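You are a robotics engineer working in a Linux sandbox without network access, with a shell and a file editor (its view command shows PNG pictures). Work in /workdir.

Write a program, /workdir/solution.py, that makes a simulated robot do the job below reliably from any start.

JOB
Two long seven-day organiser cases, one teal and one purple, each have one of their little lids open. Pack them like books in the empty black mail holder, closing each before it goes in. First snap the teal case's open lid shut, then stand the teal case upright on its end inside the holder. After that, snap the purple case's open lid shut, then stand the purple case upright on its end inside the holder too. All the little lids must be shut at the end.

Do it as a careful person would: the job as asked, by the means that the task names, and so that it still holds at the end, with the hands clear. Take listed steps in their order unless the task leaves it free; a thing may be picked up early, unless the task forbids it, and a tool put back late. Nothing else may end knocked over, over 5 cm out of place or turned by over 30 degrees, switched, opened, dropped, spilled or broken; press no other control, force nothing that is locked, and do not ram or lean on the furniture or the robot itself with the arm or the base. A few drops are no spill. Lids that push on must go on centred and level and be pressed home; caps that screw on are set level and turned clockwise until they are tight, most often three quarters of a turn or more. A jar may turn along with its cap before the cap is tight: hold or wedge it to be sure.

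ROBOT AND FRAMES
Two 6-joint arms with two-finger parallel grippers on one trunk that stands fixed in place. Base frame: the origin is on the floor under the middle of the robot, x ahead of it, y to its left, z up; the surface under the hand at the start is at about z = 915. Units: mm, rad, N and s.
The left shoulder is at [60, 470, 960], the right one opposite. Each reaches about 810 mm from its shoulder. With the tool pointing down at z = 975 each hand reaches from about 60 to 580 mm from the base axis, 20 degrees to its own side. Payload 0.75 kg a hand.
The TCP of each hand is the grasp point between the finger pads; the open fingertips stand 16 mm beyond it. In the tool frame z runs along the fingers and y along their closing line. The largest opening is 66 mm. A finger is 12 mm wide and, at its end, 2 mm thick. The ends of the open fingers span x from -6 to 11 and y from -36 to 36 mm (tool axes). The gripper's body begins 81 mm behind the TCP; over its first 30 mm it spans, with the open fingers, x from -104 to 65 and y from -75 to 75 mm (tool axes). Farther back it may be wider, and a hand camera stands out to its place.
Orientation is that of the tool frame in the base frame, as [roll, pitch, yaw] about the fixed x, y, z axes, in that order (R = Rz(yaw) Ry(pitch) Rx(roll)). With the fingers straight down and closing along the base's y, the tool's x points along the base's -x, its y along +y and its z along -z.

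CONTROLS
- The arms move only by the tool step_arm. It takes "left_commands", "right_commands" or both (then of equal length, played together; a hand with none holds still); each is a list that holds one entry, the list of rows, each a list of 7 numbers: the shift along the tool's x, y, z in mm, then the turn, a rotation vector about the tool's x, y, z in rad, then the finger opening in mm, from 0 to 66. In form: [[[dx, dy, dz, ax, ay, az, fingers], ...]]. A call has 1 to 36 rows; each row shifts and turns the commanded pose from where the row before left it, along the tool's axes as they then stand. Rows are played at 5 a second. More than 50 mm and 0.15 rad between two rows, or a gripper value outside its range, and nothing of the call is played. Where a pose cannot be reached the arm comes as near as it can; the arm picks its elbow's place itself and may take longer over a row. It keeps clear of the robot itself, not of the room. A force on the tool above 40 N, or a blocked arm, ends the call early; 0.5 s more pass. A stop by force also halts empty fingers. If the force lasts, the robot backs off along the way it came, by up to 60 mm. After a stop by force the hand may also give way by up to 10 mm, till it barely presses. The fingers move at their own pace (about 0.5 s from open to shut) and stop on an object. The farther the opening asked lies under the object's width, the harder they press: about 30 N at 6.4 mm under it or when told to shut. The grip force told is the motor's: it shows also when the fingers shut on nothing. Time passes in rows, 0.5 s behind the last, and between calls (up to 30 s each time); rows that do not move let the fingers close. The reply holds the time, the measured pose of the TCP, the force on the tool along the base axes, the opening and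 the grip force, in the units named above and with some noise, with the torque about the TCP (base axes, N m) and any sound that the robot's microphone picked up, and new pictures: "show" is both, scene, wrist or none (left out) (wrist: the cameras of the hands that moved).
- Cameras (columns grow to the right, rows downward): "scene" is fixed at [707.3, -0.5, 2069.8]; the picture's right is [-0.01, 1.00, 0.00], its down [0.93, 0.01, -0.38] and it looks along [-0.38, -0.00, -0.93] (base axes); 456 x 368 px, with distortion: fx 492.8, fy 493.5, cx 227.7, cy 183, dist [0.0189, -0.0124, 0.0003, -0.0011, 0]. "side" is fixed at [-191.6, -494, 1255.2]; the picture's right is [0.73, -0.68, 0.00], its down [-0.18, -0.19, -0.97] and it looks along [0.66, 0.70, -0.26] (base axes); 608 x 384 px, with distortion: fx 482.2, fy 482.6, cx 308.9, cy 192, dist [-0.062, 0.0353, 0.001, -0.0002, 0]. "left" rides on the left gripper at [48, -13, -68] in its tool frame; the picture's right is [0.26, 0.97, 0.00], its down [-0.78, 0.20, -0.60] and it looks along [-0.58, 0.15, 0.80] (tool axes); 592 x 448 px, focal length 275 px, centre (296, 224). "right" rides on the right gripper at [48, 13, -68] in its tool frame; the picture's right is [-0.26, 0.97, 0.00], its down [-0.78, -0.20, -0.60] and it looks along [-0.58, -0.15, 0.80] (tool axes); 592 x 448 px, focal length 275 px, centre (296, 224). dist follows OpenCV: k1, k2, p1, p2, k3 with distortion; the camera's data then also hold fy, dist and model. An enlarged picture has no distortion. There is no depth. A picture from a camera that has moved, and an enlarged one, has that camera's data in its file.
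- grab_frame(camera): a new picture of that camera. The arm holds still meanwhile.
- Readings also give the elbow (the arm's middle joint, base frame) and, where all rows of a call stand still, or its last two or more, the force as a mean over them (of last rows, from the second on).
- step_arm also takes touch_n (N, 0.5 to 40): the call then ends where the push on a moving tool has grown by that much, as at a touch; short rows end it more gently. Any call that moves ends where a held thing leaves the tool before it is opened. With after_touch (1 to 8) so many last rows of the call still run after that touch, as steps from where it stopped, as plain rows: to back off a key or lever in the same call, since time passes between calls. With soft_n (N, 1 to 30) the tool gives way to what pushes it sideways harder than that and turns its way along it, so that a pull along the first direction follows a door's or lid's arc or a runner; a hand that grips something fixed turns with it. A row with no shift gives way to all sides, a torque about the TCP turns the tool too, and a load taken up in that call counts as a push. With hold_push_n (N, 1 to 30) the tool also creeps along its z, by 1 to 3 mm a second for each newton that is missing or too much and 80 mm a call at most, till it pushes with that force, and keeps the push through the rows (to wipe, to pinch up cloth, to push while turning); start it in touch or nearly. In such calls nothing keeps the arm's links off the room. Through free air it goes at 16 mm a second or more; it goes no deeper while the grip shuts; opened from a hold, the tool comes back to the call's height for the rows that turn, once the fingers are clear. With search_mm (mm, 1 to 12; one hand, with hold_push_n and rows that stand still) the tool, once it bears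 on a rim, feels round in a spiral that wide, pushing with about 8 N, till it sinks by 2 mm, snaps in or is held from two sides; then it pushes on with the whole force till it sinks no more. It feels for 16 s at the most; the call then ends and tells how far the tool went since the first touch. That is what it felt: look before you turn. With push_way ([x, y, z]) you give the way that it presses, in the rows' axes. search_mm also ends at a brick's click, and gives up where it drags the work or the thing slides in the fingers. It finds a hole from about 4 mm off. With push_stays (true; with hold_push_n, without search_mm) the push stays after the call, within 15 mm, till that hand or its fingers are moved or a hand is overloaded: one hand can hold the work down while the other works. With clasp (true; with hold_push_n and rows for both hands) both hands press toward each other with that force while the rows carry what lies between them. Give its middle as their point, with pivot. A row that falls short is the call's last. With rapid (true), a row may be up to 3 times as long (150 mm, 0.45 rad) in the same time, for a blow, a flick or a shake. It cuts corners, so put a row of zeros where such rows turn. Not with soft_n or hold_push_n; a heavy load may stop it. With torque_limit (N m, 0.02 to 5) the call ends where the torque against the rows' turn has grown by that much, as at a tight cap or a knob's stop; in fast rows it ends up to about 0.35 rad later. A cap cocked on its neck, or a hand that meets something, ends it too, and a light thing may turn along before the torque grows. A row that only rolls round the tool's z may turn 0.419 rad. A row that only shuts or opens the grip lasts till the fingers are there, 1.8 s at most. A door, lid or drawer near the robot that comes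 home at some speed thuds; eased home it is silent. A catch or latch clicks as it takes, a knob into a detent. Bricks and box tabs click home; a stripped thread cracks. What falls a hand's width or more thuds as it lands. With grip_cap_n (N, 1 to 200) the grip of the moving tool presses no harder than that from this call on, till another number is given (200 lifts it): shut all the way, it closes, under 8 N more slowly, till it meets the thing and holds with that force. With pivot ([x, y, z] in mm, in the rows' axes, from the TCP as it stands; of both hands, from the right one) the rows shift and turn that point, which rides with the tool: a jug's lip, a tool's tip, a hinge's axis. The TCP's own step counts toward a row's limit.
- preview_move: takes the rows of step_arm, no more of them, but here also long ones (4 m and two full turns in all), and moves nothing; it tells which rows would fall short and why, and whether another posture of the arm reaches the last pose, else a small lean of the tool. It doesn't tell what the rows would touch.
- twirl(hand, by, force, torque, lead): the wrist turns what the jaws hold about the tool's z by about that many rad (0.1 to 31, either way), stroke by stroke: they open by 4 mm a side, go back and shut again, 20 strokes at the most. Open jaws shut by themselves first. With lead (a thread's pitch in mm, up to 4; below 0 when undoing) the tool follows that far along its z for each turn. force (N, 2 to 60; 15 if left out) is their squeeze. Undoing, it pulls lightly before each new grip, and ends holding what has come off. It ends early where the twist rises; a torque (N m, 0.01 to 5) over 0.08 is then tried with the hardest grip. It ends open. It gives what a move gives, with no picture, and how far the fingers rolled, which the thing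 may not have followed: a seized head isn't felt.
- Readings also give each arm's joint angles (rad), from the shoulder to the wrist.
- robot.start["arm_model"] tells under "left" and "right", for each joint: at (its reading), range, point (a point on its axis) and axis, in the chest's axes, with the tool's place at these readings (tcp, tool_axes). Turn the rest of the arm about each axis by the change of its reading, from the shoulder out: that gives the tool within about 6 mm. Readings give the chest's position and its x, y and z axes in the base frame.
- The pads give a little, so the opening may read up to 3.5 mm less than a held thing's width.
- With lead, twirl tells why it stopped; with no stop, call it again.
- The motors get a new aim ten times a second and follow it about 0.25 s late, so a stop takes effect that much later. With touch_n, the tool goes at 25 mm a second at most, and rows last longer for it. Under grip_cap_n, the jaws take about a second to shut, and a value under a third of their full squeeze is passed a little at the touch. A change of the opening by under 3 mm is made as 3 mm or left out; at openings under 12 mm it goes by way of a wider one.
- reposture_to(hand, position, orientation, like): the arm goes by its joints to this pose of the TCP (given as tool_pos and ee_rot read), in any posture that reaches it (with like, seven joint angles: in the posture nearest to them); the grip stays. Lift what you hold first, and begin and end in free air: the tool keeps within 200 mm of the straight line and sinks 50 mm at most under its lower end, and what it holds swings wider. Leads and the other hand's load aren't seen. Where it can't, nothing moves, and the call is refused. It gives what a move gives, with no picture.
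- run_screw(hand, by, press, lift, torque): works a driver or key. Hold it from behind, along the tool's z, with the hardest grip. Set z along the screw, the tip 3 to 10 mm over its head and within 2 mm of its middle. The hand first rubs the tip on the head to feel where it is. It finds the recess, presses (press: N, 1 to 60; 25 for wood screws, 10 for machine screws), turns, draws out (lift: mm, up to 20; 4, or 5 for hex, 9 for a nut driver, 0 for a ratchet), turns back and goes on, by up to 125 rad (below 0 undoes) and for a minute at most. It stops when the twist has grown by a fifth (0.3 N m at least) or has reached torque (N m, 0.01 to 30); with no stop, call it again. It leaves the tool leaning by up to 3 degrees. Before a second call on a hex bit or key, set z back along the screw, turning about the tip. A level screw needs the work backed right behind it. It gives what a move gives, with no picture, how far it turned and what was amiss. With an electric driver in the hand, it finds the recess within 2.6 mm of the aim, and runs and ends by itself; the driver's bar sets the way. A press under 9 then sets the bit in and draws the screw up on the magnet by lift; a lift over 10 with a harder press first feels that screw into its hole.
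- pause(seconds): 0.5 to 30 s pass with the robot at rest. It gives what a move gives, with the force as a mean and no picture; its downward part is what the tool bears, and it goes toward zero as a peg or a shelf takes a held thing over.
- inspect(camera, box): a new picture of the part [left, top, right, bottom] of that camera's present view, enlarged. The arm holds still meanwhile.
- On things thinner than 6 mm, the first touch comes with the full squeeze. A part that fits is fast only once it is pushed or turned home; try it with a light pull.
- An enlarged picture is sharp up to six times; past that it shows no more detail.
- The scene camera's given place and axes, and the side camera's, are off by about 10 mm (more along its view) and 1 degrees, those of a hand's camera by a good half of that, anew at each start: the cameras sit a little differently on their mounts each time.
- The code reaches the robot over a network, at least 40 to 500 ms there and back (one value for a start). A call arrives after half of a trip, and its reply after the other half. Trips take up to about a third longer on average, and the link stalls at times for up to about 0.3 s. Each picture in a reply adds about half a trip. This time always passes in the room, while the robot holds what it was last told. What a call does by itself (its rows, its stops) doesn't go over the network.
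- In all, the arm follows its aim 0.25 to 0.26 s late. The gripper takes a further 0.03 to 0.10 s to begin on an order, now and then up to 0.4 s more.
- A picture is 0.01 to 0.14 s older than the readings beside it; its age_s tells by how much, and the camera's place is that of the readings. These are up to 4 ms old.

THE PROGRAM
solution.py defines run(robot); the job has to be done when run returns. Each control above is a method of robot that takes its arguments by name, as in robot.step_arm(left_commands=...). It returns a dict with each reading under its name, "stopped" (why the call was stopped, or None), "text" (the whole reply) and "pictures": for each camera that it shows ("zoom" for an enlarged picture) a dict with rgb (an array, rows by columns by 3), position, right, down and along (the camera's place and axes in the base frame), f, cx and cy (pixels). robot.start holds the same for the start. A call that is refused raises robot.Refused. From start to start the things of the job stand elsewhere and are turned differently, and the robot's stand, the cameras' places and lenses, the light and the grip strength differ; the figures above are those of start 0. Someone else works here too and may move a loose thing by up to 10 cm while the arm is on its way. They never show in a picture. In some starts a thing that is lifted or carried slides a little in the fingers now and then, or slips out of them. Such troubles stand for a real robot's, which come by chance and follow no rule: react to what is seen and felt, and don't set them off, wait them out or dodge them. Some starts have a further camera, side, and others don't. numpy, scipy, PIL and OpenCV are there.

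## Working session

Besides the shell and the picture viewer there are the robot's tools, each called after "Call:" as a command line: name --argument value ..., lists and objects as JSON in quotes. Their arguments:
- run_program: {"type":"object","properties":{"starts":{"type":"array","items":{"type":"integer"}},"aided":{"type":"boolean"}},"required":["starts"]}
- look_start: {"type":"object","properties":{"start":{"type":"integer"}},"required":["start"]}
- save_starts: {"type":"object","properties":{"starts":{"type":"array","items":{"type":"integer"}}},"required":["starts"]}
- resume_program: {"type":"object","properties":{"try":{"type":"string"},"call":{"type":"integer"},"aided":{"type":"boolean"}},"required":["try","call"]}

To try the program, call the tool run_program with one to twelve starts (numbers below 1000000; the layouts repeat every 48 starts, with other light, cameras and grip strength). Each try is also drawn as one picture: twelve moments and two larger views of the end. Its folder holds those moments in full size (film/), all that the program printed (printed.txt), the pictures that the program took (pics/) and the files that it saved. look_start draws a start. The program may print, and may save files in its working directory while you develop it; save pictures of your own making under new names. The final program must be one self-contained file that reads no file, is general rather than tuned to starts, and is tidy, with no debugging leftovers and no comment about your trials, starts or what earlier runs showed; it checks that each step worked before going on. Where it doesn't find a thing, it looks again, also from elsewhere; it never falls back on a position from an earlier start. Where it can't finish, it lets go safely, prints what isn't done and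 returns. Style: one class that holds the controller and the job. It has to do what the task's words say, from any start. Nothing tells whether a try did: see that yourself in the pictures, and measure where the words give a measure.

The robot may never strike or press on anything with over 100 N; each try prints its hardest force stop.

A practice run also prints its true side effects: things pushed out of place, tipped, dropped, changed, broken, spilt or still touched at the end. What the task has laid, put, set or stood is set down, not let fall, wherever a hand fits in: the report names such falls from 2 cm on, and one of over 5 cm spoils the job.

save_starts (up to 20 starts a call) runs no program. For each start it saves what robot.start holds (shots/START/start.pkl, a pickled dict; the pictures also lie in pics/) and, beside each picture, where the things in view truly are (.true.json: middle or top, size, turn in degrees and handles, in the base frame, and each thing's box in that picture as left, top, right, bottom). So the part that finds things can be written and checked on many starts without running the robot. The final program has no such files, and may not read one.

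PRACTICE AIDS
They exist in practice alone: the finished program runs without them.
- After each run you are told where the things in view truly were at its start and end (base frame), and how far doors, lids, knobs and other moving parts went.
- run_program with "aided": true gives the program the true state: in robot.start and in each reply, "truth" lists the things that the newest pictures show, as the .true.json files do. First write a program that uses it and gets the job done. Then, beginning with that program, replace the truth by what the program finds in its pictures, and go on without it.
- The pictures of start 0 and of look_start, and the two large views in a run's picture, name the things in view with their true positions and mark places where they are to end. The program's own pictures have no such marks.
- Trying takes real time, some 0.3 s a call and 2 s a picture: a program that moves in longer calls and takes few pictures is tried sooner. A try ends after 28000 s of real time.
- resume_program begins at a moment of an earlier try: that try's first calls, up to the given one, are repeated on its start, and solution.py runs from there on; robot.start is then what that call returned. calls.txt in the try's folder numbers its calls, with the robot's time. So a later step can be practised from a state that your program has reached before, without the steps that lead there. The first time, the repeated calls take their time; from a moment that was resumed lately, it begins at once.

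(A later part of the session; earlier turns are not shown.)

```bash
cd /workdir; cat src/planning.py
```

```text
# ---------------------------------------------------------------- planning
# A plan's risk adds up how near it comes to obstacles and to the ends of the joints' ranges.

def risk_of(clearance):
    return np.exp(np.minimum((10 - clearance) / 5, 20))


def joints_for(arm, T):
    """Joint angles that bring the real hand to poses T; arm.skew leads from the read pose to the real one."""
    return inverse(arm.side, T @ inv(arm.skew))


def path_risk(arm, T, opening, world):
    """Risk of short tool paths T (paths, poses, 4, 4)."""
    q = joints_for(arm, T)
    room = leeway(q).min(1)
    room[~(np.abs(np.diff(q, axis=1)).max((1, 2), initial=0) < 1.2)] = -1
    ok = np.flatnonzero(room > 0.03)
    risk = np.full(len(T), np.inf)
    fingers, palm = finger_balls(opening), palm_balls(arm.side)
    tips = np.interp(fingers[:, 2], (-10, 16), (2, 12))      # the tips are meant to come near the counter
    for part in np.array_split(ok, len(ok) // 300 + 1):
        corners = forward(arm.side, q[part])[1]
        links, radii = link_balls(corners)
        F, P = apply(T[part], fingers[:, :3]), apply(T[part], palm[:, :3])
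        solid = world.fixed + world.holder + arm.avoid
        clear = [gaps(F, fingers[:, 3], solid + world.standing), gaps(F, fingers[:, 3] - tips, [world.counter]),
                 gaps(P, palm[:, 3], solid + world.standing + [world.counter]) - 3,
                 gaps(links, radii, solid + world.standing + [world.counter]) - 5,
                 gaps_to_own_arm(P[..., :-3, :], palm[:-3, 3], corners) + 8]
        if world.lying:
            clear += [gaps(F, fingers[:, 3], world.lying) + 8, gaps(P, palm[:, 3], world.lying)]
        risk[part] = sum(risk_of(c.min(1)) for c in clear) + np.exp((0.05 - room[part]) / 0.08)
    for S in world.shunned:
        alike = np.einsum("...ij,ij", T[..., :3, :3], S[:3, :3]) > 2.96
        risk += 2 * (alike & (np.linalg.norm(T[..., :3, 3] - S[:3, 3], axis=-1) < 25)).any(1)
    return risk


def grasp_pose(end, roll, lean, along, cant):
    """The tool in a case's frame, gripping across its width, 'along' from its middle towards its top 'end'
    (+-1). The hand leans towards that end by 'lean' and sideways by 'cant'; roll (+-1) tells which side of
    the hand faces that end."""
    R = turn(0, cant) @ turn(1, end * lean) @ turn(2, (end * roll < 0) * np.pi) @ np.diag([1.0, -1, -1])
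    height = 24 + 2 * np.sin(lean) ** 2 + 18 * np.abs(cant)
    return pose(R, np.stack([end * along, np.full(end.shape, -4), height], -1)) @ shift(-3)


def grasp_choices(side, leans, alongs, cants=(0,)):
    """Grasps whose palm clears the case, their top ends, and what each adds to the risk."""
    end, roll, lean, along, cant = grid((1, -1), (1, -1), np.array(leans) * DEG, alongs, np.array(cants) * DEG)
    G, palm = grasp_pose(end, roll, lean, along, cant), palm_balls(side)
    risk = risk_of(gaps(apply(G, palm[:, :3]), palm[:, 3], case_solid(np.eye(4))))
    ok = (risk < 1) & ((along > 0) | (end > 0))
    return G[ok], end[ok], (risk + 0.1 * (along / 100) ** 2 + 0.1 * np.sin(lean) ** 2 + 4 * np.abs(cant))[ok]


def pick_path(T):
    """Poses of an approach and a lift for grasps T."""
    return np.stack([T @ shift(z=-55), T, shift(z=50) @ T], -3)


def standing_pose(end, facing, x, y):
    """A case on its end on the holder's floor, its underside facing the given way, centred on (x, y)."""
    end, facing, x, y = np.broadcast_arrays(end, facing, x, y)
    R = turn(2, facing) @ turn(0, (end < 0) * np.pi) @ turn(1, -np.pi / 2)
    section = CASE_SECTION @ R[..., :2, 1:].swapaxes(-1, -2)
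    middle = (section.max(-2) + section.min(-2)) / 2
    return pose(R, np.stack([x - middle[..., 0], y - middle[..., 1], np.full(x.shape, FLOOR + CASE_END)], -1))


def entry_path(K, tilt):
    """A case's poses, in the holder's frame, from above the rim down to the standing poses K. It starts
    tilted along the holder by 'tilt', with its foot kept off the end wall, and straightens as it sinks."""
    rim = RIM - FLOOR
    lift = np.array([rim + 22, rim - 5, rim - 35, rim - 65, 15, 0])
    angle = np.asarray(tilt)[..., None] * np.array([1, 0.85, 0.6, 0.3, 0, 0])
    way = np.sign(tilt)[..., None]
    section = apply(K, CASE_POINTS[:6])[..., 0]
    middle, half = (section.max(-1) + section.min(-1))[..., None] / 2, np.ptp(section, axis=-1)[..., None] / 2
    lift = lift + half * np.abs(np.sin(angle))
    reach = way * middle + np.maximum(rim - lift, 0) * np.abs(np.tan(angle)) + half / np.cos(angle)
    back = np.maximum(reach - np.maximum(HOLDER_END - WALL - 14, way * middle + half), 0)
    back[..., 0] = back[..., 1]
    return (shift(middle - way * back, 0, FLOOR + lift) @ pose(turn(1, angle))
            @ shift(-middle, 0, -FLOOR) @ K[..., None, :, :])


def place_risk(arm, G, path, world):
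    """Risk of taking a case, held at G, along paths (paths, poses, 4, 4) into the holder and backing off."""
    T = path @ G[..., None, :, :]
    risk = path_risk(arm, np.concatenate([T, T[:, -1:] @ shift(z=-45)], 1), WIDE_OPEN - 2, world)
    ok = np.isfinite(risk)
    walls = holder_walls(world.H, 15) + world.standing
    risk[ok] += risk_of(gaps(apply(path[ok], CASE_POINTS), 0, walls).min(1) + 2)
    return risk


def placings(arm, G, end, slots, world):
    """For each grasp, the least risky way to stand the case at one of the slots: risks and the case's paths."""
    g, facing, slot, y = grid(np.arange(len(G)), np.arange(-180, 180, 10) * DEG, np.arange(len(slots)), (0, -7))
    K = standing_pose(end[g], facing, np.array(list(slots))[slot], y)
    bias = 0.3 * np.cos(facing) ** 2 + np.array(list(slots.values()))[slot]
    ok = leeway(joints_for(arm, world.H @ K @ G[g])) > 0.03
    g, K, bias = g[ok], K[ok], bias[ok]
    first = path_risk(arm, (world.H @ K @ G[g])[:, None], WIDE_OPEN - 2, world) + bias
    first += risk_of(gaps(apply(world.H @ K, CASE_POINTS), 0, holder_walls(world.H, 15) + world.standing) + 2)
    keep = [i for k in range(len(G)) for i in sorted(np.flatnonzero((g == k) & (first < 12)), key=first.__getitem__)[:10]]
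    i, tilt = grid(np.array(keep, int), np.array([0, -15, 15, -30, 30, -45, 45]) * DEG)
    paths = world.H @ entry_path(K[i], tilt)
    risks = place_risk(arm, G[g[i]], paths, world) + bias[i] + 0.8 * np.abs(tilt)
    risk, path = np.full(len(G), np.inf), np.zeros((len(G),) + paths.shape[1:])
    for j in np.argsort(-risks):
        risk[g[i[j]]], path[g[i[j]]] = risks[j], paths[j]
    return risk, path


LEANS, ALONGS = (-30, -15, 0, 15, 30, 45, 60, 75, 90, 97, 105), (34, 68, 102)
SLOTS = (-62, -35, -5, 25, 58)
DETOUR, TOO_RISKY = 1.0, 60.0


def slot_costs(arms, world):
    """For each slot, the risk that a case standing there leaves for the next one."""
    costs = []
    for x in SLOTS:
        then = Record(**{**vars(world), "lying": [], "standing": [box((x - 29, -26, 0), (x + 29, 26, 242), world.H)]})
        free = [other for other in SLOTS if abs(other - x) > 55]
        best = 10.0
        for arm in arms:
            G, end, risk = grasp_choices(arm.side, (-15, 0, 15, 105), ALONGS)
            best = min(best, (placings(arm, G, end, dict.fromkeys(free, 0), then)[0] + risk).min())
        costs.append(best)
    return dict(zip(SLOTS, np.subtract(costs, min(costs))))


def lying_places(world):
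    """Poses in which a case can lie on the counter, clear of everything, at most a little over an edge."""
    x, y, yaw = grid(np.arange(-40, 300, 20), np.arange(-290, -30, 15), np.arange(-180, 180, 15) * DEG)
    K = pose(turn(2, yaw), np.stack([x, y, 0 * x], -1))
    P = apply(K, CASE_POINTS)[..., :2]
    over = np.maximum(np.subtract(COUNTER_FROM, P), P - COUNTER_TO).max((1, 2))
    K = world.room @ K[over < 50]
    return K[gaps(apply(K, CASE_POINTS), 0, world.fixed + world.holder + world.lying) > 25]


def pick_table(arm, places, G, world):
    """The risk of each grasp G (columns) on a case at each of the places (rows)."""
    T = (places[:, None] @ G).reshape(-1, 4, 4)
    return path_risk(arm, pick_path(T), WIDE_OPEN, world).reshape(len(places), len(G))


def plan_relocation(arms, starts, goals, goal_risk, world):
    """For a case at each of the starts, the best way to lay it down at one of the goals."""
    plans = [Record(risk=np.inf) for _ in starts]
    for arm in arms:
        G, _, risk = grasp_choices(arm.side, (-30, -15, 0, 15, 30, 45), (0, 34, 68, 102), (0, -15, 15))
        take = risk + pick_table(arm, starts, G, world)
        useful = np.argsort(take.min(0))[:40]
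        G, take = G[useful], take[:, useful]
        leave = goal_risk[:, None] + pick_table(arm, goals, G, world) + DETOUR
        q = joints_for(arm, goals[:, None] @ G)
        for i, K in enumerate(starts):
            total = take[i] + leave + 0.08 * np.nan_to_num(np.abs(q - joints_for(arm, K @ G)).sum(-1))
            goal, g = np.unravel_index(total.argmin(), total.shape)
            if total[goal, g] < plans[i].risk:
                plans[i] = Record(risk=total[goal, g], arm=arm, grasp=G[g], goal=goals[goal], path=None)
    return plans


def plan_standing(arms, K, slots, world):
    """The next step for the case lying at K: either a grasp and a path into the holder, or, where that is
    less risky, a grasp and a goal on the counter from which it can be taken better."""
    best, options = Record(risk=np.inf), []
    for arm in arms:
        G, end, risk = grasp_choices(arm.side, LEANS, ALONGS)
        placing, paths = placings(arm, G, end, slots, world)
        risk = risk + placing
        total = risk + pick_table(arm, K[None], G, world)[0]
        options += [(risk[j], arm, G[j]) for j in np.argsort(risk)[:8] if risk[j] < 20]
        j = total.argmin()
        if total[j] < best.risk:
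            best = Record(risk=total[j], arm=arm, grasp=G[j], goal=None, path=paths[j])
    floor = min([r for r, _, _ in options], default=np.inf) + 0.5
    if best.risk <= floor + DETOUR:
        return best
    places = lying_places(world)
    risk = np.min([r + pick_table(arm, places, G[None], world)[:, 0] for r, arm, G in options], 0)
    top = np.argsort(risk)[:200]
    best = min(best, plan_relocation(arms, K[None], places[top], risk[top], world)[0], key=lambda plan: plan.risk)
    if best.risk <= floor + 5 * DETOUR:
        return best
    stops = places[np.linspace(0, len(places) - 1, 90).astype(int)]
    onward = np.array([plan.risk for plan in plan_relocation(arms, stops, places[top], risk[top], world)])
    return min(best, plan_relocation(arms, K[None], stops, onward, world)[0], key=lambda plan: plan.risk)


def lid_path(i, angle, behind):
    """The fingertip's way, in the case's frame, from behind open lid i round its hinge onto its front."""
    sweep = np.array([(behind, 62), (15, 60), (0, 56), (-8, 48), (-12, 40), (-13, 33)], float)
    if angle < 45 * DEG:
        sweep[:3, 1] = 75, 66, 57
        sweep[:, 0] = -17
    return np.c_[np.full(7, LID_PITCH * (i - 3)), np.vstack([sweep[0] + (0, 50), sweep])]


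def plan_closing(arms, K, lids, world):
    """The least risky way to shut the first of the open lids: an arm and its poses in the case's frame."""
    i = min(lids)
    back, along, yaw, behind = grid(np.array([-30, -15, 0, 15, 30, 45]) * DEG, np.arange(-45, 46, 15) * DEG,
                                    np.arange(0, 360, 30) * DEG, (42, 30))
    R = turn(0, -back) @ turn(1, along) @ turn(2, yaw) @ np.diag([1.0, -1, -1])
    tips = np.array([lid_path(i, lids[i], b) for b in behind])
    tips[:, :2, 1] += 25 * np.maximum(np.tan(-back), 0)[:, None]
    G = pose(R[:, None], tips) @ inv(FINGERTIP)
    fingers = finger_balls(0)
    cost = (2 * (1 - np.cos(back) * np.cos(along)) + 4 * np.maximum(-back, 0) + 0.2 * np.sin(yaw) ** 2
            + 0.3 * (behind < 40) + 0.1 * R[:, 0, 0] * np.sign(i - 3)
            + 0.5 * risk_of(gaps(apply(G[:, :2], fingers[:, :3]), fingers[:, 3], case_solid(np.eye(4), lids)).min(1) + 8))
    plans = []
    for arm in arms:
        risk = cost + path_risk(arm, K @ G, 0, world) + path_risk(arm, K @ G[:, :1], WIDE_OPEN, world)
        plans.append(Record(risk=risk.min(), arm=arm, path=G[risk.argmin()]))
    return min(plans, key=lambda plan: plan.risk)


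def clearances(arm, q, load, world):
    """How far postures q keep the arm, and a case held at 'load' in the tool frame, from everything."""
    solid = world.fixed + world.holder + world.standing + world.lying + [world.counter] + arm.avoid
    T, corners = forward(arm.side, q)
    palm = palm_balls(arm.side)[:-3]
    least = np.minimum(gaps(*arm_balls(arm.side, q, arm.opening, arm.skew), solid),
                       gaps_to_own_arm(apply(T, palm[:, :3]), palm[:, 3], corners) + 18)
    if load is not None:
        P = apply(T @ arm.skew @ load, CASE_POINTS)
        least = np.minimum(least, np.minimum(gaps(P, 0, solid), gaps_to_own_arm(P, 0, corners)))
    return least


JOINT_REACH = np.array([500, 450, 400, 220, 280, 150])     # about how far a joint's turn moves things, per rad


def joint_line(a, b, step):
    n = int(np.linalg.norm((b - a) * JOINT_REACH) / step) + 1
    return a + np.linspace(0, 1, n + 1)[1:, None] * (b - a)


def travel_toll(arm, q, load, world):
    """What it costs to pass through postures q, and their clearances."""
    clear = clearances(arm, q, load, world)
    toll = 1 + np.exp(np.minimum((22 - clear) / 5, 12))
    toll += np.clip(-gaps(*arm_balls(arm.side, q, 0, arm.skew), UNSEEN) / 10, 0, 10)
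    if load is not None:      # should the case slip, the counter is to be close under it
        middle = (inv(world.room) @ forward(arm.side, q)[0] @ load)[:, :3, 3]
        inside = np.minimum(middle[:, :2] - COUNTER_FROM, COUNTER_TO - middle[:, :2]).min(1)
        toll += np.clip((50 - inside) / 25, 0, 6) + middle[:, 2] / 200
    return toll, clear


def stopovers(arm, way, rng):
    """Postures that a better way may lead through: behind the ends of this one, above it and all round it."""
    ends = forward(arm.side, way[[0, -1]])[0]
    along = rng.choice(np.vstack([joint_line(a, b, 20) for a, b in zip(way, way[1:])]), 150)
    scatter = rng.normal(0, (0.3, 0.3, 0.3, 0.5, 0.4, 0.5), along.shape) * rng.random((len(along), 1))
    poses = [[T @ shift(z=-d) for T in ends for d in (25, 60, 110)]]
    poses += [shift(z=np.array([25, 60, 110, 170, 240, 320])) @ T for T in ends]
    for T in [*ends] * 25 + [*forward(arm.side, along)[0]]:
        poses += [[nudge(T, rng.normal((0, 0, 200, 0, 0, 0), (90, 90, 110, 0.3, 0.3, 0.3)) * rng.random())]]
    q = np.vstack([inverse(arm.side, np.vstack(poses)), along + scatter])
    return q[leeway(q) > np.clip(leeway(way[0]), 0, 0.05)]


def any_way(start, goal, is_free, rng):
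    """Grow a tree of free moves from each end till the two meet; the postures on the way, or None."""
    low = np.maximum(np.minimum(start, goal) - 1.2, JOINT_MIN + 0.05)
    high = np.minimum(np.maximum(start, goal) + 1.2, JOINT_MAX - 0.05)
    trees = [[[start]], [[goal]]]      # each holds the chains of postures from its root
    for step in range(1200):
        target, tips = rng.uniform(low, high), {}
        for k in (step % 2, 1 - step % 2):
            chain = trees[k][np.linalg.norm(([c[-1] for c in trees[k]] - target) * JOINT_REACH, axis=1).argmin()]
            line = joint_line(chain[-1], target, 12)[:None if tips else 20]
            free = np.cumprod(is_free(line)).sum()
            if free < min(len(line), 3):
                break
            target = line[-1] if free == len(line) else line[free - 2]
            tips[k] = chain + [target]
            trees[k].append(tips[k])
            if len(tips) == 2 and free == len(line):
                return np.array(tips[0] + tips[1][-2::-1])
    return None


def plan_travel(arm, start, goal, load, world):
    """Postures from start to goal on a short way that keeps clear of everything; None if there is none."""
    rng = np.random.default_rng(len(world.shunned))
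    allowed = min(clearances(arm, np.array([start, goal]), load, world).min() - 3, 6)

    def improved(way):
        q = stopovers(arm, way, rng)
        q = np.vstack([way, q[clearances(arm, q, load, world) > 8]])
        length = np.linalg.norm((q[:, None] - q) * JOINT_REACH, axis=-1)
        tolls = travel_toll(arm, q, load, world)[0]
        cost = 30 + length * (tolls[:, None] + tolls) / 2 * np.maximum(length / 400, 1)
        tried = np.eye(len(q), dtype=bool)
        best = list(range(len(way)))
        for step in range(151):      # legs are tried only as they come to lie on the cheapest way
            legs = [(a, b) for a, b in zip(best, best[1:]) if not tried[a, b]]
            for a, b in legs:
                tolls, clear = travel_toll(arm, joint_line(q[a], q[b], 12), load, world)
                cost[a, b] = cost[b, a] = 30 + length[a, b] * tolls.mean() * (1 if clear.min() > allowed else 1e6)
                tried[a, b] = tried[b, a] = True
            known = cost if step < 150 else np.where(tried, cost, np.inf)
            before, best = dijkstra(known, indices=len(way) - 1, return_predecessors=True)[1], [0]
            while best[-1] != len(way) - 1:
                best.append(before[best[-1]])
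            if tried[best[:-1], best[1:]].all():
                return q[best]

    def least_clearance(way):
        return min(clearances(arm, joint_line(a, b, 12), load, world).min() for a, b in zip(way, way[1:]))

    way = improved(np.array([start, goal]))
    if least_clearance(way) <= allowed:
        way = any_way(start, goal, lambda q: clearances(arm, q, load, world) > allowed + 2, rng)
        if way is None:
            return None
        way = improved(way)
    for _ in range(3):
        if len(way) > 3 or least_clearance(way) < allowed + 12:
            way = improved(way)
    return way


def resting_posture(arm, now, eyes, world):
    """A posture over the robot's own table that is out of the way of the work and of the cameras' view of it."""
    x, y, z, pitch = grid(np.arange(-40, 200, 40), np.arange(130, 340, 40), (1000, 1060, 1120), np.array([0, 30, 60]) * DEG)
    spots = np.c_[x, y * np.sign(SHOULDER[arm.side][1]), z]
    way = spots - SHOULDER[arm.side]
    q = inverse(arm.side, pose(turn(2, np.arctan2(way[:, 1], way[:, 0])) @ turn(1, np.pi - pitch), spots))
    q = q[leeway(q) > 0.15]
    centres, radii = arm_balls(arm.side, q, WIDE_OPEN, arm.skew)
    work = apply(world.room, np.array([(0, 0, 200), (-80, -40, 100), (0, -230, 0), (200, -100, 0), (0, -150, 200)]))
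    cost = travel_toll(arm, q, None, world)[0] + 0.1 * np.abs(q - now).sum(1)
    cost += 5 * np.exp(-gaps(centres, radii, [box((-200, -330, 0), (300, 40, 400), world.room)]) / 60)
    for eye, spot in product(eyes, work):
        line = (spot - eye) / np.linalg.norm(spot - eye)
        cost += 0.5 * np.exp(-np.maximum((np.linalg.norm(np.cross(centres - eye, line), axis=-1) - radii).min(1), 0) / 30)
    return q[cost.argmin()]
```

```bash
cd /workdir; cat src/vision.py
```

```text
# ---------------------------------------------------------------- pictures

def make_view(picture):
    """A picture, undistorted and white-balanced, with its camera's matrix K and given pose T."""
    K = np.array([[picture["f"], 0, picture["cx"] - 0.5],
                  [0, picture.get("fy", picture["f"]), picture["cy"] - 0.5], [0, 0, 1]])
    rgb = np.ascontiguousarray(picture["rgb"])
    if picture.get("dist") is not None:
        rgb = cv2.undistort(rgb, K, np.array(picture["dist"], float))
    im = cv2.GaussianBlur(rgb.astype(np.float32), (0, 0), 0.7)
    some = im[::3, ::3].reshape(-1, 3)
    grey = some[(some.mean(1) > 70) & (some.max(1) < 250) & (np.ptp(some, axis=1) < 0.3 * some.mean(1))]
    if len(grey) > 100:
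        grey = grey[grey.mean(1) >= np.median(grey.mean(1))]
        im /= np.median(grey / grey.mean(1, keepdims=True), 0)
    R = Rotation.from_matrix(np.c_[picture["right"], picture["down"], picture["along"]]).as_matrix()
    return Record(T=pose(R, picture["position"]), K=K, im=im, size=np.array(im.shape[1::-1]))


def likeness(im, name):
    """How surely, from 0 to 1, pixels have the colour of the thing named."""
    r, g, b = np.moveaxis(im, -1, 0)
    y = (r + g + b) / 3 + 25
    if name == "teal":
        like = ((np.minimum(g, b + 0.05 * y) - r - np.maximum(0, b - g - 0.12 * y)) / y - 0.06) / 0.11
    elif name == "purple":
        like = np.minimum(np.minimum(r + 0.08 * y, b) - g - np.maximum(0, r - b), 4 * (r - g) + 0.1 * y) / y * 10 - 1
    else:
        like = np.log(150 / (np.maximum(np.maximum(r, g), b) + 4)) / 3.2
    return np.clip(like, 0, 1)


def project(view, X):
    return X[..., :2] / np.maximum(X[..., 2:], 1) * view.K.diagonal()[:2] + view.K[:2, 2]


def rays_through(view, u):
    return np.c_[(u - view.K[:2, 2]) / view.K.diagonal()[:2], np.ones(len(u))]


def sample(im, u):
    """An image's values at the places u (sets, points, 2); zero outside it."""
    parts = np.array_split(np.asarray(u, np.float32), len(u) // 30000 + 1)
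    return np.concatenate([cv2.remap(im, part, None, cv2.INTER_LINEAR) for part in parts])


def cast(boxes, origin, rays):
    """For each ray, the first box that it hits (or -1), how far along the ray, and on which axis' face."""
    which, far, axis = np.full(len(rays), -1), np.full(len(rays), np.inf), np.zeros(len(rays), int)
    for i, (T, half) in enumerate(boxes):
        o, d = (origin - T[:3, 3]) @ T[:3, :3], rays @ T[:3, :3]
        d[np.abs(d) < 1e-9] = 1e-9
        entries = (-np.sign(d) * half - o) / d
        entry = entries.max(1)
        hit = (entry < ((np.sign(d) * half - o) / d).min(1)) & (entry > 0) & (entry < far)
        which[hit], far[hit], axis[hit] = i, entry[hit], entries[hit].argmax(1)
    return which, far, axis


def depth_map(view, eye, centres, radii, boxes):
    """For a camera at 'eye', how near the given balls and boxes are at each pixel, or close beside it."""
    w, h = view.size // 4
    X, depth = apply(inv(eye), centres), np.full((h, w), 1e4, np.float32)
    for i in np.argsort(-X[:, 2]):
        if X[i, 2] > radii[i] + 12:
            u = np.clip(project(view, X[i]) / 4, -1e4, 1e4).round().astype(int).tolist()
            cv2.circle(depth, u, int(radii[i] * view.K[0, 0] / X[i, 2] / 4 + 0.7), X[i, 2], -1)
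    rays = rays_through(view, np.c_[tuple(grid(np.arange(h), np.arange(w))[::-1])] * 4 + 1.5)
    depth = np.minimum(depth, cast(moved(inv(eye), boxes), np.zeros(3), rays)[1].reshape(h, w).astype(np.float32))
    return cv2.resize(cv2.erode(depth, np.ones((3, 3))), view.size.tolist(), interpolation=cv2.INTER_NEAREST)


# ---------------------------------------------------------------- matching a thing's shape to a picture
# A sight is one thing in one picture: its name and open lids, the view, the depth of what may hide it,
# and the chains of frames that lead to the camera (eye) and to the thing. M is its pose before the camera.

def edge_points(boxes, step):
    """Points along the boxes' edges, with the edges' directions and the ways that point out of the box."""
    found = []
    for (T, half), k, s, t in product(boxes, range(3), (-1, 1), (-1, 1)):
        if half[k] >= 2:
            n = max(1, int(2 * half[k] / step))
            out = np.roll([0, s, t], k)
            X = out * half + np.outer((2 * np.arange(n) + 1) / n - 1, np.eye(3)[k] * half)
            found.append(np.c_[apply(T, X), np.tile(np.r_[T[:3, k], T[:3, :3] @ out], (n, 1))])
    return np.split(np.vstack(found), 3, 1)


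def mouth_points(step):
    """Like edge_points, round the holder's mouth."""
    x, y = HOLDER_END - WALL, HOLDER_SIDE - WALL
    P, D, out = edge_points([box((-x, -y, RIM), (x, y, RIM))], step)
    return P[out[:, 2] > 0], D[out[:, 2] > 0], out[out[:, 2] > 0] * (1, 1, 0)


def finger_points(opening):
    """Like edge_points, along the fingers' outline as their own camera sees it."""
    lines = [((18.2, 20.7, -30), (8.3, 0.2, 18), (0, 1, 0.3), np.linspace(0.25, 0.96, 20)),
             ((8.3, -0.2, 18), (-1.7, -0.3, 17.8), (0, -1, 1), np.linspace(0.25, 0.8, 6)),
             ((-1.7, -0.3, 17.8), (-17.8, 3.9, -30), (-1, -1, 0), np.linspace(0.04, 0.9, 20))]
    found = []
    for s, (a, b, out, shares) in product((-1, 1), lines if opening > 20 else lines[:1]):
        way = np.subtract(b, a)
        found += [np.array([a + t * way + (0, opening / 2, 0), way / np.linalg.norm(way), out]) * (1, s, 1)
                  for t in shares]
    return np.swapaxes(found, 0, 1)


def rough_fit(sight, M):
    """How well poses M fill a thing's outline with its colour and leave the surroundings free of it."""
    if sight.name == "holder":
        P, _, out = map(np.vstack, zip(edge_points(holder_solid(), 60), mouth_points(18)))
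        margin, gain, least = 7, 4, 0.3
    elif sight.name == "fingers":
        P, _, out = finger_points(sight.opening)
        margin, gain, least = 1.2, 3, 0.05
    else:
        P, _, out = edge_points([box((-CASE_END, -26, 0), (CASE_END, 22, 28))], 22)
        margin, gain, least = 7, 0.7, 0.45
    like, scores = likeness(sight.view.im, sight.name), []
    for part in np.array_split(M, len(M) // 5000 + 1):
        X = apply(part, P - margin * out)
        u = project(sight.view, X)
        inner, outer = sample(like, u), sample(like, project(sight.view, apply(part, P + margin * out)))
        score = np.clip(gain * (inner - outer), -1, 1) + 0.3 * inner + np.minimum(inner / least - 1, 0)
        scores.append((score * (sample(sight.depth, u) > np.maximum(X[..., 2], 1))).mean(1))
    return np.concatenate(scores)


def seen_edges(sight, M, boxes, P, D):
    """Of edge points P with directions D, those in sight: indices, pixels, normals, what lies on each side."""
    view, X, eye = sight.view, apply(M, P), inv(M)[:3, 3]
    u = project(view, X)
    along = project(view, X + D @ M[:3, :3].T) - u
    length = np.linalg.norm(along, axis=1)
    ok = (X[:, 2] > 15) & (u > 6).all(1) & (u < view.size - 7).all(1) & (length * X[:, 2] > 0.2 * view.K[0, 0])
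    i = np.flatnonzero(ok & (sample(sight.depth, u[None])[0] > X[:, 2]))
    i = i[cast(boxes, eye, P[i] - eye)[1] > 1 - 1 / X[i, 2]]
    n = along[i] / length[i, None] @ [[0, 1], [-1, 0]]
    return i, u[i], n, [cast(boxes, eye, rays_through(view, u[i] + s * n) @ M[:3, :3]) for s in (-1.5, 1.5)]


def profiles(view, u, n, reach):
    """The picture along the normals n through the pixels u."""
    steps, along = np.arange(-reach - 5, reach + 6)[:, None], n @ [[0, 1], [-1, 0]]
    places = [np.clip((u + k * along)[:, None] + steps * n[:, None], 0, view.size - 1) for k in (-1.5, 0, 1.5)]
    return sum(sample(view.im, place) for place in places) / 3


def ahead(A, *steps):
    """The mean of profiles A so many pixels farther along."""
    return sum(np.roll(A, -k, axis=1) for k in steps) / len(steps)


def best_steps(P, u, n, score, fine, least):
    """The match of edge points P: in each profile the best scoring place, refined on the peak of 'fine'."""
    reach, row = score.shape[1] // 2 - 5, np.arange(len(score))
    steps = np.arange(-reach - 5, reach + 6)
    k = (score * np.exp(-0.6 * (steps / reach) ** 2) * (np.abs(steps) <= reach)).argmax(1)
    value, k = score[row, k], np.clip(k, 2, len(steps) - 3)
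    k += np.argmax([fine[row, k + j] for j in (-1, 0, 1)], 0) - 1
    a, b, c = (fine[row, k + j] for j in (-1, 0, 1))
    offset = steps[k] + np.clip(0.5 * (a - c) / np.minimum(a - 2 * b + c, -1e-6), -0.5, 0.5)
    return Record(P=P, n=n, u=u + offset[:, None] * n, weight=np.clip(2 * value, 0, 1) * (value > least))


def match_case(sight, M, reach):
    """A case's outline and, once it is nearly in place, the lids' borders and the seams between them."""
    boxes, scale = case_boxes(sight.lids), sight.view.K[0, 0] / max(60, np.linalg.norm(M[:3, 3]))
    P, D, _ = edge_points(boxes, np.clip(6 / scale, 2.5, 6))
    seams = [(LID_PITCH * (i - 2.5), y, 27.8) for i in range(LIDS - 1) if not {i, i + 1} & set(sight.lids)
             for y in np.linspace(-27, 19, 12)]
    is_seam = np.r_[np.zeros(len(P), bool), np.ones(len(seams), bool)]
    P, D = np.vstack([P] + seams), np.vstack([D] + [(0, 1, 0)] * len(seams))
    i, u, n, (A, B) = seen_edges(sight, M, boxes, P, D)
    a, b = (np.where(which < 0, 0, 1 + which % 2) for which, _, _ in (A, B))    # nothing, body or tab, lid
    n[a < b] *= -1
    in_seam = (np.abs(P[i, 0] % LID_PITCH - 17) < 1.5) & (np.abs(P[i, 0]) < 110) & (P[i, 2] < 29) & (D[i, 1] > 0.9)
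    outline = ~in_seam & (a * b == 0) & (a + b > 0)
    border = ~in_seam & (a * b == 2) & (np.where(a < b, B[2], A[2]) == 2)
    keep = outline | (reach <= 8) & (is_seam[i] | border)
    if keep.sum() < 8:
        return None
    i, u, n, outline = i[keep], u[keep], n[keep], outline[keep, None]
    I, seam = profiles(sight.view, u, n, reach), is_seam[i, None]
    C, Y = likeness(I, sight.name), np.log(I.mean(2) + 15)
    slope = np.linalg.norm(ahead(I, 1) - ahead(I, -1), axis=2)
    inner, outer, w = ahead(C, -2, -3), ahead(C, 2, 3), int(np.clip(round(1.3 * scale + 0.5), 2, 4))
    edge = np.maximum(inner - outer, 0) * np.minimum(1, 0.4 + slope / 60) * (1 + slope / 400)
    fall = 2 * np.maximum(ahead(Y, -1) - ahead(Y, 1), 0) * inner * outer
    dip = 3 * np.maximum(np.minimum(ahead(Y, w), ahead(Y, -w)) - Y, 0) * ahead(C, w) * ahead(C, -w)
    score = np.where(outline, edge, np.where(seam, dip, fall))
    return best_steps(P[i], u, n, score, np.where(seam, -Y, slope), 0.2)


def match_dark(sight, M, reach):
    """The outline of the black fingers, or that of the black holder and of its mouth, which is darker still."""
    if sight.name == "fingers":
        boxes, (P, D, out) = [], finger_points(sight.opening)
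        count = len(P)
    else:
        boxes, step = holder_solid(), np.clip(6 * np.linalg.norm(M[:3, 3]) / sight.view.K[0, 0], 3, 8)
        P, D, out = map(np.vstack, zip(mouth_points(step), edge_points(boxes, step)))
        count = len(mouth_points(step)[0])
    i, u, n, (A, B) = seen_edges(sight, M, boxes, P, D)
    outward = ((project(sight.view, apply(M, P[i] + out[i])) - u) * n).sum(1) > 0
    n[np.where(i < count, ~outward, A[0] < 0)] *= -1
    keep = (i < count) != ((A[0] < 0) != (B[0] < 0))
    if keep.sum() < 8:
        return None
    G = profiles(sight.view, u[keep], n[keep], reach).max(2)
    Y, dark = np.log(G + 10), np.clip((120 - np.minimum(ahead(G, -2), ahead(G, -3))) / 40, 0, 1)
    rise = np.maximum(ahead(Y, 1, 2) - ahead(Y, -1, -2), 0) * dark
    return best_steps(P[i][keep], u[keep], n[keep], rise, ahead(G, 1) - ahead(G, -1), 0.18)


def match(sight, M, reach):
    return (match_case if sight.name in COLOURS else match_dark)(sight, M, reach)


def misses(view, M, found):
    """How many pixels the edges found lie beside those of the thing at M."""
    return ((found.u - project(view, apply(M, found.P))) * found.n).sum(1)


def agreement(sight, M):
    """How many edge points of a thing at M are seen in their place, and how many were looked for."""
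    found = match(sight, M, 4)
    if found is None:
        return np.zeros(2)
    return np.array([((np.abs(misses(sight.view, M, found)) < 1.6) & (found.weight > 0)).sum(), len(found.P)])


# ---------------------------------------------------------------- the belief about where everything is
# It holds the poses of the fixed cameras, of each real hand against its reading, of each hand's lens
# and of the things, and each arm's true joint angles less their readings, with the covariance of all errors.

FRAMES = ("scene", "side", "left", "right", "left lens", "right lens", "holder") + COLOURS
OFFSETS = ("left joints", "right joints")
BLOCK = {name: slice(6 * i, 6 * i + 6) for i, name in enumerate(FRAMES + OFFSETS)}
ON_COUNTER = np.array([1, 1, 0.03, 0.01, 0.01, 0.4])


def loosen(belief, name, spread):
    """Add to the doubt about a frame's shifts (mm) and turns (degrees) along its parent's axes."""
    belief.cov[BLOCK[name], BLOCK[name]] += np.diag((np.asarray(spread) * np.repeat([1, DEG], 3)) ** 2)


def assume(belief, name, T, spread):
    belief.pose[name] = T
    belief.cov[BLOCK[name]] = belief.cov[:, BLOCK[name]] = 0
    loosen(belief, name, spread)


def blank_belief():
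    return Record(pose=dict.fromkeys(FRAMES, np.eye(4)), offsets=dict.fromkeys(OFFSETS, np.zeros(6)),
                  cov=np.diag(np.repeat([1, (1.3 * DEG) ** 2], (6 * len(FRAMES), 6 * len(OFFSETS)))))


def copy_of(belief):
    return Record(pose=dict(belief.pose), offsets=dict(belief.offsets), cov=belief.cov.copy())


def carry_over(belief, side, change):
    """Let a hand's error follow its joints' offsets to a posture in which the tool's jacobian differs by 'change'."""
    F = np.eye(len(belief.cov))
    F[BLOCK[side], BLOCK[side + " joints"]] = change
    belief.pose[side] = nudge(belief.pose[side], change @ belief.offsets[side + " joints"])
    belief.cov = F @ belief.cov @ F.T


def chained(belief, chain):
    """The pose at the end of a chain of given poses and named frames."""
    T = np.eye(4)
    for link in chain:
        T = T @ (belief.pose[link] if isinstance(link, str) else link)
    return T


def relation(belief, sight):
    """A thing's pose before the camera, and how that follows the errors of the frames."""
    to_camera = inv(chained(belief, sight.eye))
    M, J = to_camera @ chained(belief, sight.thing), np.zeros((6, len(belief.cov)))
    for chain, sign in ((sight.thing, 1), (sight.eye, -1)):
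        for k, link in enumerate(chain):
            if isinstance(link, str):
                parent = to_camera @ chained(belief, chain[:k])
                R, lever = parent[:3, :3], M[:3, 3] - (parent @ belief.pose[link])[:3, 3]
                J[:, BLOCK[link]] += sign * np.block([[R, np.cross(R.T, lever).T], [0 * R, R]])
    return M, J


def rough_pose(belief, sight):
    """The pose before the camera, among those that the belief allows, that fits the picture best."""
    M, J = relation(belief, sight)
    root, best = np.linalg.cholesky(J @ belief.cov @ J.T + 1e-9 * np.eye(6)), np.zeros(6)
    for scale in (1.3, 0.6, 0.3, 0.15):
        draws = best + scale * np.vstack([np.zeros(6), np.random.default_rng(int(100 * scale)).normal(size=(500, 6))])
        best = draws[(rough_fit(sight, nudge(M, draws @ root.T)) - 0.002 * (draws ** 2).sum(1)).argmax()]
    return nudge(M, root @ best)


def adjusted(belief, sights, reaches=(14, 8, 5, 3)):
    """The belief that fits both the old one and the sights; its surprise tells how far it had to move."""
    new, prior, offset = copy_of(belief), np.linalg.inv(belief.cov), np.zeros(len(belief.cov))
    rough = [sight for sight in sights if sight.name != "holder"]
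    for reach in [None] * bool(rough) + list(reaches):
        if reach is None:
            matches = [(sight, match(sight, rough_pose(new, sight), 14)) for sight in rough]
        else:
            matches = [(sight, match(sight, relation(new, sight)[0], reach)) for sight in sights]
        for width in (40, 15, 6, 3) if reach is None else np.maximum(reach / np.array([2, 3, 4]), 0.9):
            A, b = prior.copy(), -prior @ offset
            for sight, found in matches:
                if found is not None:
                    M, J = relation(new, sight)
                    X, r = apply(M, found.P), misses(sight.view, M, found)
                    g = found.n * sight.view.K.diagonal()[:2] / X[:, 2:]
                    g = np.c_[g, -(g * X[:, :2]).sum(1) / X[:, 2]]
                    J = np.c_[g, np.cross(X - M[:3, 3], g)] @ J
                    weight = found.weight / (1 + (r / width) ** 2) ** 2 / (2 * min(width, 2)) ** 2
                    A, b = A + J.T @ (J * weight[:, None]), b + J.T @ (r * weight)
            offset = offset + np.linalg.solve(A, b)
            new.pose = {name: nudge(belief.pose[name], offset[BLOCK[name]]) for name in FRAMES}
    new.offsets = {name: belief.offsets[name] + offset[BLOCK[name]] for name in OFFSETS}
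    new.cov, new.surprise = np.linalg.inv(A), np.sqrt(offset @ prior @ offset)
    return new


def likely_places(belief, sights, rests, around, reach, count, possible=None):
    """The distinct poses on the counter, in any of the ways to rest, at which a thing fits the sights best."""
    eyes = [chained(belief, sight.eye) for sight in sights]

    def score(T):
        return sum(rough_fit(sight, inv(eye) @ T) for sight, eye in zip(sights, eyes))

    steps = np.arange(-reach, reach + 1, 14)
    x, y = grid(around[0] + steps, around[1] + steps)
    spots, likes = np.c_[x, y, 0 * x + COUNTER_Z], np.zeros(len(x))
    for sight, eye in zip(sights, eyes):
        X = apply(inv(eye), spots + (0, 0, RIM if sight.name == "holder" else 20))
        like, u = cv2.dilate(likeness(sight.view.im, sight.name), np.ones((9, 9))), project(sight.view, X)[None]
        likes += np.where(sample(sight.depth, u) > X[:, 2], sample(like, u), 0.5)[0] / len(sights)
    spots = spots[np.argsort(-likes)[:np.clip((likes > 0.45).sum(), 20, 900)]]
    spot, yaw, rest = grid(np.arange(len(spots)), np.arange(0, 360, 10) * DEG, np.arange(len(rests)))
    T = pose(turn(2, yaw), spots[spot]) @ np.array(rests)[rest]
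    T = T[possible(T)] if possible else T
    scores, places, draws = score(T), [], np.random.default_rng(0).normal(size=(300, 6)) * (1, 1, 0, 0, 0, 0.5 * DEG)
    for _ in range(count):
        best = T[scores.argmax()]
        alike = np.einsum("nij,ij->n", T[:, :3, :3], best[:3, :3]) > 2.7
        scores[alike & (np.linalg.norm(T[:, :3, 3] - best[:3, 3], axis=1) < 45)] = -np.inf
        for scale in (7, 3):
            near = nudge(best, scale * draws)
            best = near[score(near).argmax()]
        places.append(best)
    return sorted(places, key=lambda T: -score(T[None])[0])


def support(belief, sights):
    """The edge points seen in their place, less those that are missing."""
    seen, sought = sum(agreement(sight, relation(belief, sight)[0]) for sight in sights)
    return 2 * seen - sought


def with_lids(sights, lids):
    return [Record(**{**vars(sight), "lids": lids}) for sight in sights]


def read_lids(belief, sights, angles=(70,)):
    """The open lids of a case, with their angles, as they fit the sights best."""
    lids, score = {}, support(belief, with_lids(sights, {}))
    while True:
        options = [{**lids, i: angle * DEG} for i in range(LIDS) if i not in lids for angle in angles]
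        scores = [support(belief, with_lids(sights, option)) for option in options]
        if max(scores, default=-np.inf) < score + 20:
            return lids
        lids, score = options[int(np.argmax(scores))], max(scores)


def identify(belief, sights, places, spread):
    """Of the places where a thing may be, the one best borne out: its support, the new belief, the open lids."""
    name, results = sights[0].name, []
    for T in places:
        guess = copy_of(belief)
        assume(guess, name, T, spread)
        fitted = adjusted(guess, with_lids(sights, {}))
        lids = read_lids(fitted, sights) if name in COLOURS else {}
        results.append((support(fitted, with_lids(sights, lids)), fitted, lids))
    return max(results, key=lambda result: result[0])
```

```bash
cd /workdir; cat dev/trace.py; cat dev/tr.sh; cat dev/calls.py; ls runs | tail -30
```

```text
# ======== dev only: tracing
import pickle,time,functools,traceback,os
np.set_printoptions(suppress=True,linewidth=200,precision=1)
DAYS=['sunday','monday','tuesday','wednesday','thursday','friday','saturday']
def true_case(T,name):
    A,B=[],[]
    for t in T:
        w=t['name'].split()
        if w[-1]=='lid' and w[-2] in DAYS and (w[0]=='spare')==(name=='purple'):
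            F=lid_frame(DAYS.index(w[-2]),np.radians(t['now']))
            A+=[F[:3,3],apply(F,(0,-49.3,6.5)),F[:3,3]+(100,0,0)]; p=np.array(t['pivot'])
            B+=[p,t['handles'][0],p-100*np.array(t['axis'])]
    if not A: return None
    A,B=np.array(A),np.array(B,float); R=Rotation.align_vectors(B-B.mean(0),A-A.mean(0))[0].as_matrix()
    return pose(R,B.mean(0)-R@A.mean(0))
def true_pose(T,name):
    if name!='holder': return true_case(T,name)
    for t in T:
        if t['name']=='mail holder': return pose(turn(2,np.radians(t['yaw'])),(*t.get('centre',t.get('top'))[:2],915))
def f6(d): return '('+' '.join(f'{x:.0f}' for x in d[:3])+'|'+' '.join(f'{x:.1f}' for x in np.degrees(d[3:]))+')'
class Rec:
    def __init__(s,robot): s.r=robot; s.start=robot.start; s.Refused=robot.Refused; s.log=[]; s.truth={}; s.n=0; s.times={}
    def __getattr__(s,name):
        def call(**kw):
            t0=time.time(); r=getattr(s.r,name)(**kw); k=name+':'+kw.get('camera',''); c=s.times.setdefault(k,[0,0]); c[0]+=1; c[1]+=time.time()-t0; s.n+=1; s.log.append((name,kw,r))
            if name=='step_arm': s.truth={}
            for n in('holder',)+COLOURS:
                T=true_pose(r.get('truth') or [],n)
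                if T is not None: s.truth[n]=T
            ex=[k for k in r if 'heard' in k or 'reach' in k or 'fell' in k]
            if ex or r.get('stopped'): out('     !',s.n,ex,r.get('stopped'))
            return r
        return call
LINES=[]
def out(*a): LINES.append(' '.join(map(str,a)))
def traced(name,post=None,pre=None):
    f=getattr(Packer,name)
    def g(self,*a,**k):
        if pre: pre(self,*a,**k)
        r=f(self,*a,**k)
        if post: post(self,r,*a,**k)
        return r
    setattr(Packer,name,g)
def errs(self):
    tr=self.robot.truth; txt=''
    for n in self.lids:
        if n in tr: txt+=f" e{n[0]}{f6(twist(tr[n],self.where(n)))}"
    return txt
def after_look(self,r,arm=None,wide=True):
    txt=f"   look #{self.robot.n} s{self.belief.surprise:.1f}"
    for n,S in r.items(): txt+=f" {n[0]}:"+','.join('%d/%d'%tuple(agreement(s,relation(self.belief,s)[0])) for s in S)
    if arm: txt+=' skew'+f6(twist(np.eye(4),arm.skew))
    if self.held: txt+=' slip'+f6(twist(np.eye(4),self.belief.pose[self.held.colour]))+f' w{self.width(arm or self.held.arm)}'
    out(txt+errs(self))
    if DRAW: DRAW(self,r)
DRAW=None
traced('look',after_look)
traced('find',lambda s,r,n,sh: out(f'  found {n} #{s.robot.n}',f6(twist(np.eye(4),s.where(n))),s.lids[n] and {i:round(a/DEG) for i,a in s.lids[n].items()},errs(s)))
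traced('move',lambda s,r,a,T,*x,**k: size_of(twist(s.hand(a),T))>4 and out(f'   move #{s.robot.n} miss',f6(twist(T,s.hand(a)))))
def _pp(s,a,f): s._z=s.hand(a)
traced('press',lambda s,r,a,f: out(f'   press {f} #{s.robot.n}',f6(twist(s._z,s.hand(a))),s.now[a.side+'_ft_force']),_pp)
for _n in('survey','shut_lid','take','lay_down','stand','let_go','back_off','park'):
    if hasattr(Packer,_n) and _n!='park': traced(_n,pre=lambda s,*a,_n=_n,**k: out(f"{_n} {a[0] if a and isinstance(a[0],str) else ''} #{s.robot.n} t={s.now['clock']:.0f}"))
def traced_plan(name,show):
    f=globals()[name]
    def g(*a,**k):
        t=time.time(); p=f(*a,**k); out(f'  {name} {time.time()-t:.0f}s',show(p,*a)); return p
    globals()[name]=g
def h3(K,H): K=inv(H)@K; return f"({K[0,3]:.0f},{K[1,3]:.0f},{np.degrees(np.arctan2(K[1,0],K[0,0])):.0f})"
def show_standing(p,arms,K,slots,w):
    if not np.isfinite(p.risk): return 'none'
    t=f"{p.arm.side} risk {p.risk:.1f} from {h3(K,w.room)} grasp {p.grasp[:3,3]} z{p.grasp[:3,2]} x{p.grasp[:3,0]}"
    if p.goal is not None: return t+' goal '+h3(p.goal,w.room)
    P=inv(w.H)@p.path; return t+f" slot {P[-1][:2,3]} facing {np.degrees(np.arctan2(-P[-1][1,2],-P[-1][0,2])):.0f} tilt {np.degrees(np.arcsin(P[0][0,0])):.0f}"
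traced_plan('plan_standing',show_standing)
traced_plan('plan_closing',lambda p,*a: f"{p.arm.side} risk {p.risk:.1f} z{p.path[0][:3,2]} x{p.path[0][:3,0]}")
_print=print
def print(*a): out('PRINT',*a); _print(*a)
def run(robot):
    r=Rec(robot); t=time.time(); p=None
    try: p=Packer(r); p.run()
    except Exception: out(traceback.format_exc()[-1500:]); _print(LINES[-1][-100:])
    finally:
        out(f'end #{r.n} real {time.time()-t:.0f}s',{k:(n,round(x/n,1)) for k,(n,x) in r.times.items()})
        if not os.environ.get('REPLAY'):
            open('trace.txt','w').write('\n'.join(LINES)+'\n'); pickle.dump((robot.start,r.log),open('log.pkl','wb'))
#!/bin/bash
# tr.sh RUN FROM TO [looks]
awk -v a=$2 -v b=$3 '{ if (match($0,/#[0-9]+/)) n=substr($0,RSTART+1,RLENGTH-1)+0; if (n>=a && n<=b) print }' /workdir/runs/$1/trace.txt | { [ -n "$4" ] && cat || grep -v "^   look"; } | sed -E 's/ \(the readings are from.*//; /^  found/ s/ e[tph]\(.*//' | cut -c1-${W:-210}
import pickle,sys,numpy as np
s,log=pickle.load(open(f'/workdir/runs/{sys.argv[1]}/log.pkl','rb'))
np.set_printoptions(suppress=True,linewidth=200,precision=1)
for i in range(int(sys.argv[2])-1,min(int(sys.argv[3]),len(log))):
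    m,kw,r=log[i]
    if m=='step_arm':
        side='left' if 'left_commands' in kw else 'right'; rows=np.array(kw[side+'_commands'][0]); t=rows.sum(0)
        print(i+1,side[0],len(rows),'sum',t[:3],np.degrees(t[3:6]),'->',r[side+'_tool_pos'],r[side+'_joint angles'],'F',r[side+'_ft_force'],'w',r[side+'_width'],{k:v for k,v in kw.items() if 'comm' not in k and k!='push_way'} or '',r['stopped'] or '',r.get('heard',''))
    else: print(i+1,m,kw.get('camera'))
004_start0
005_start25
006_start20
007_start20
008_start22
009_start22
010_start12
010_start16
010_start7
011_start100
011_start101
011_start103
011_start108
011_start112
011_start113
011_start115
011_start122
011_start136
011_start99
012_start100
012_start101
012_start103
012_start108
012_start112
012_start113
012_start115
012_start136
012_start75
012_start99
```

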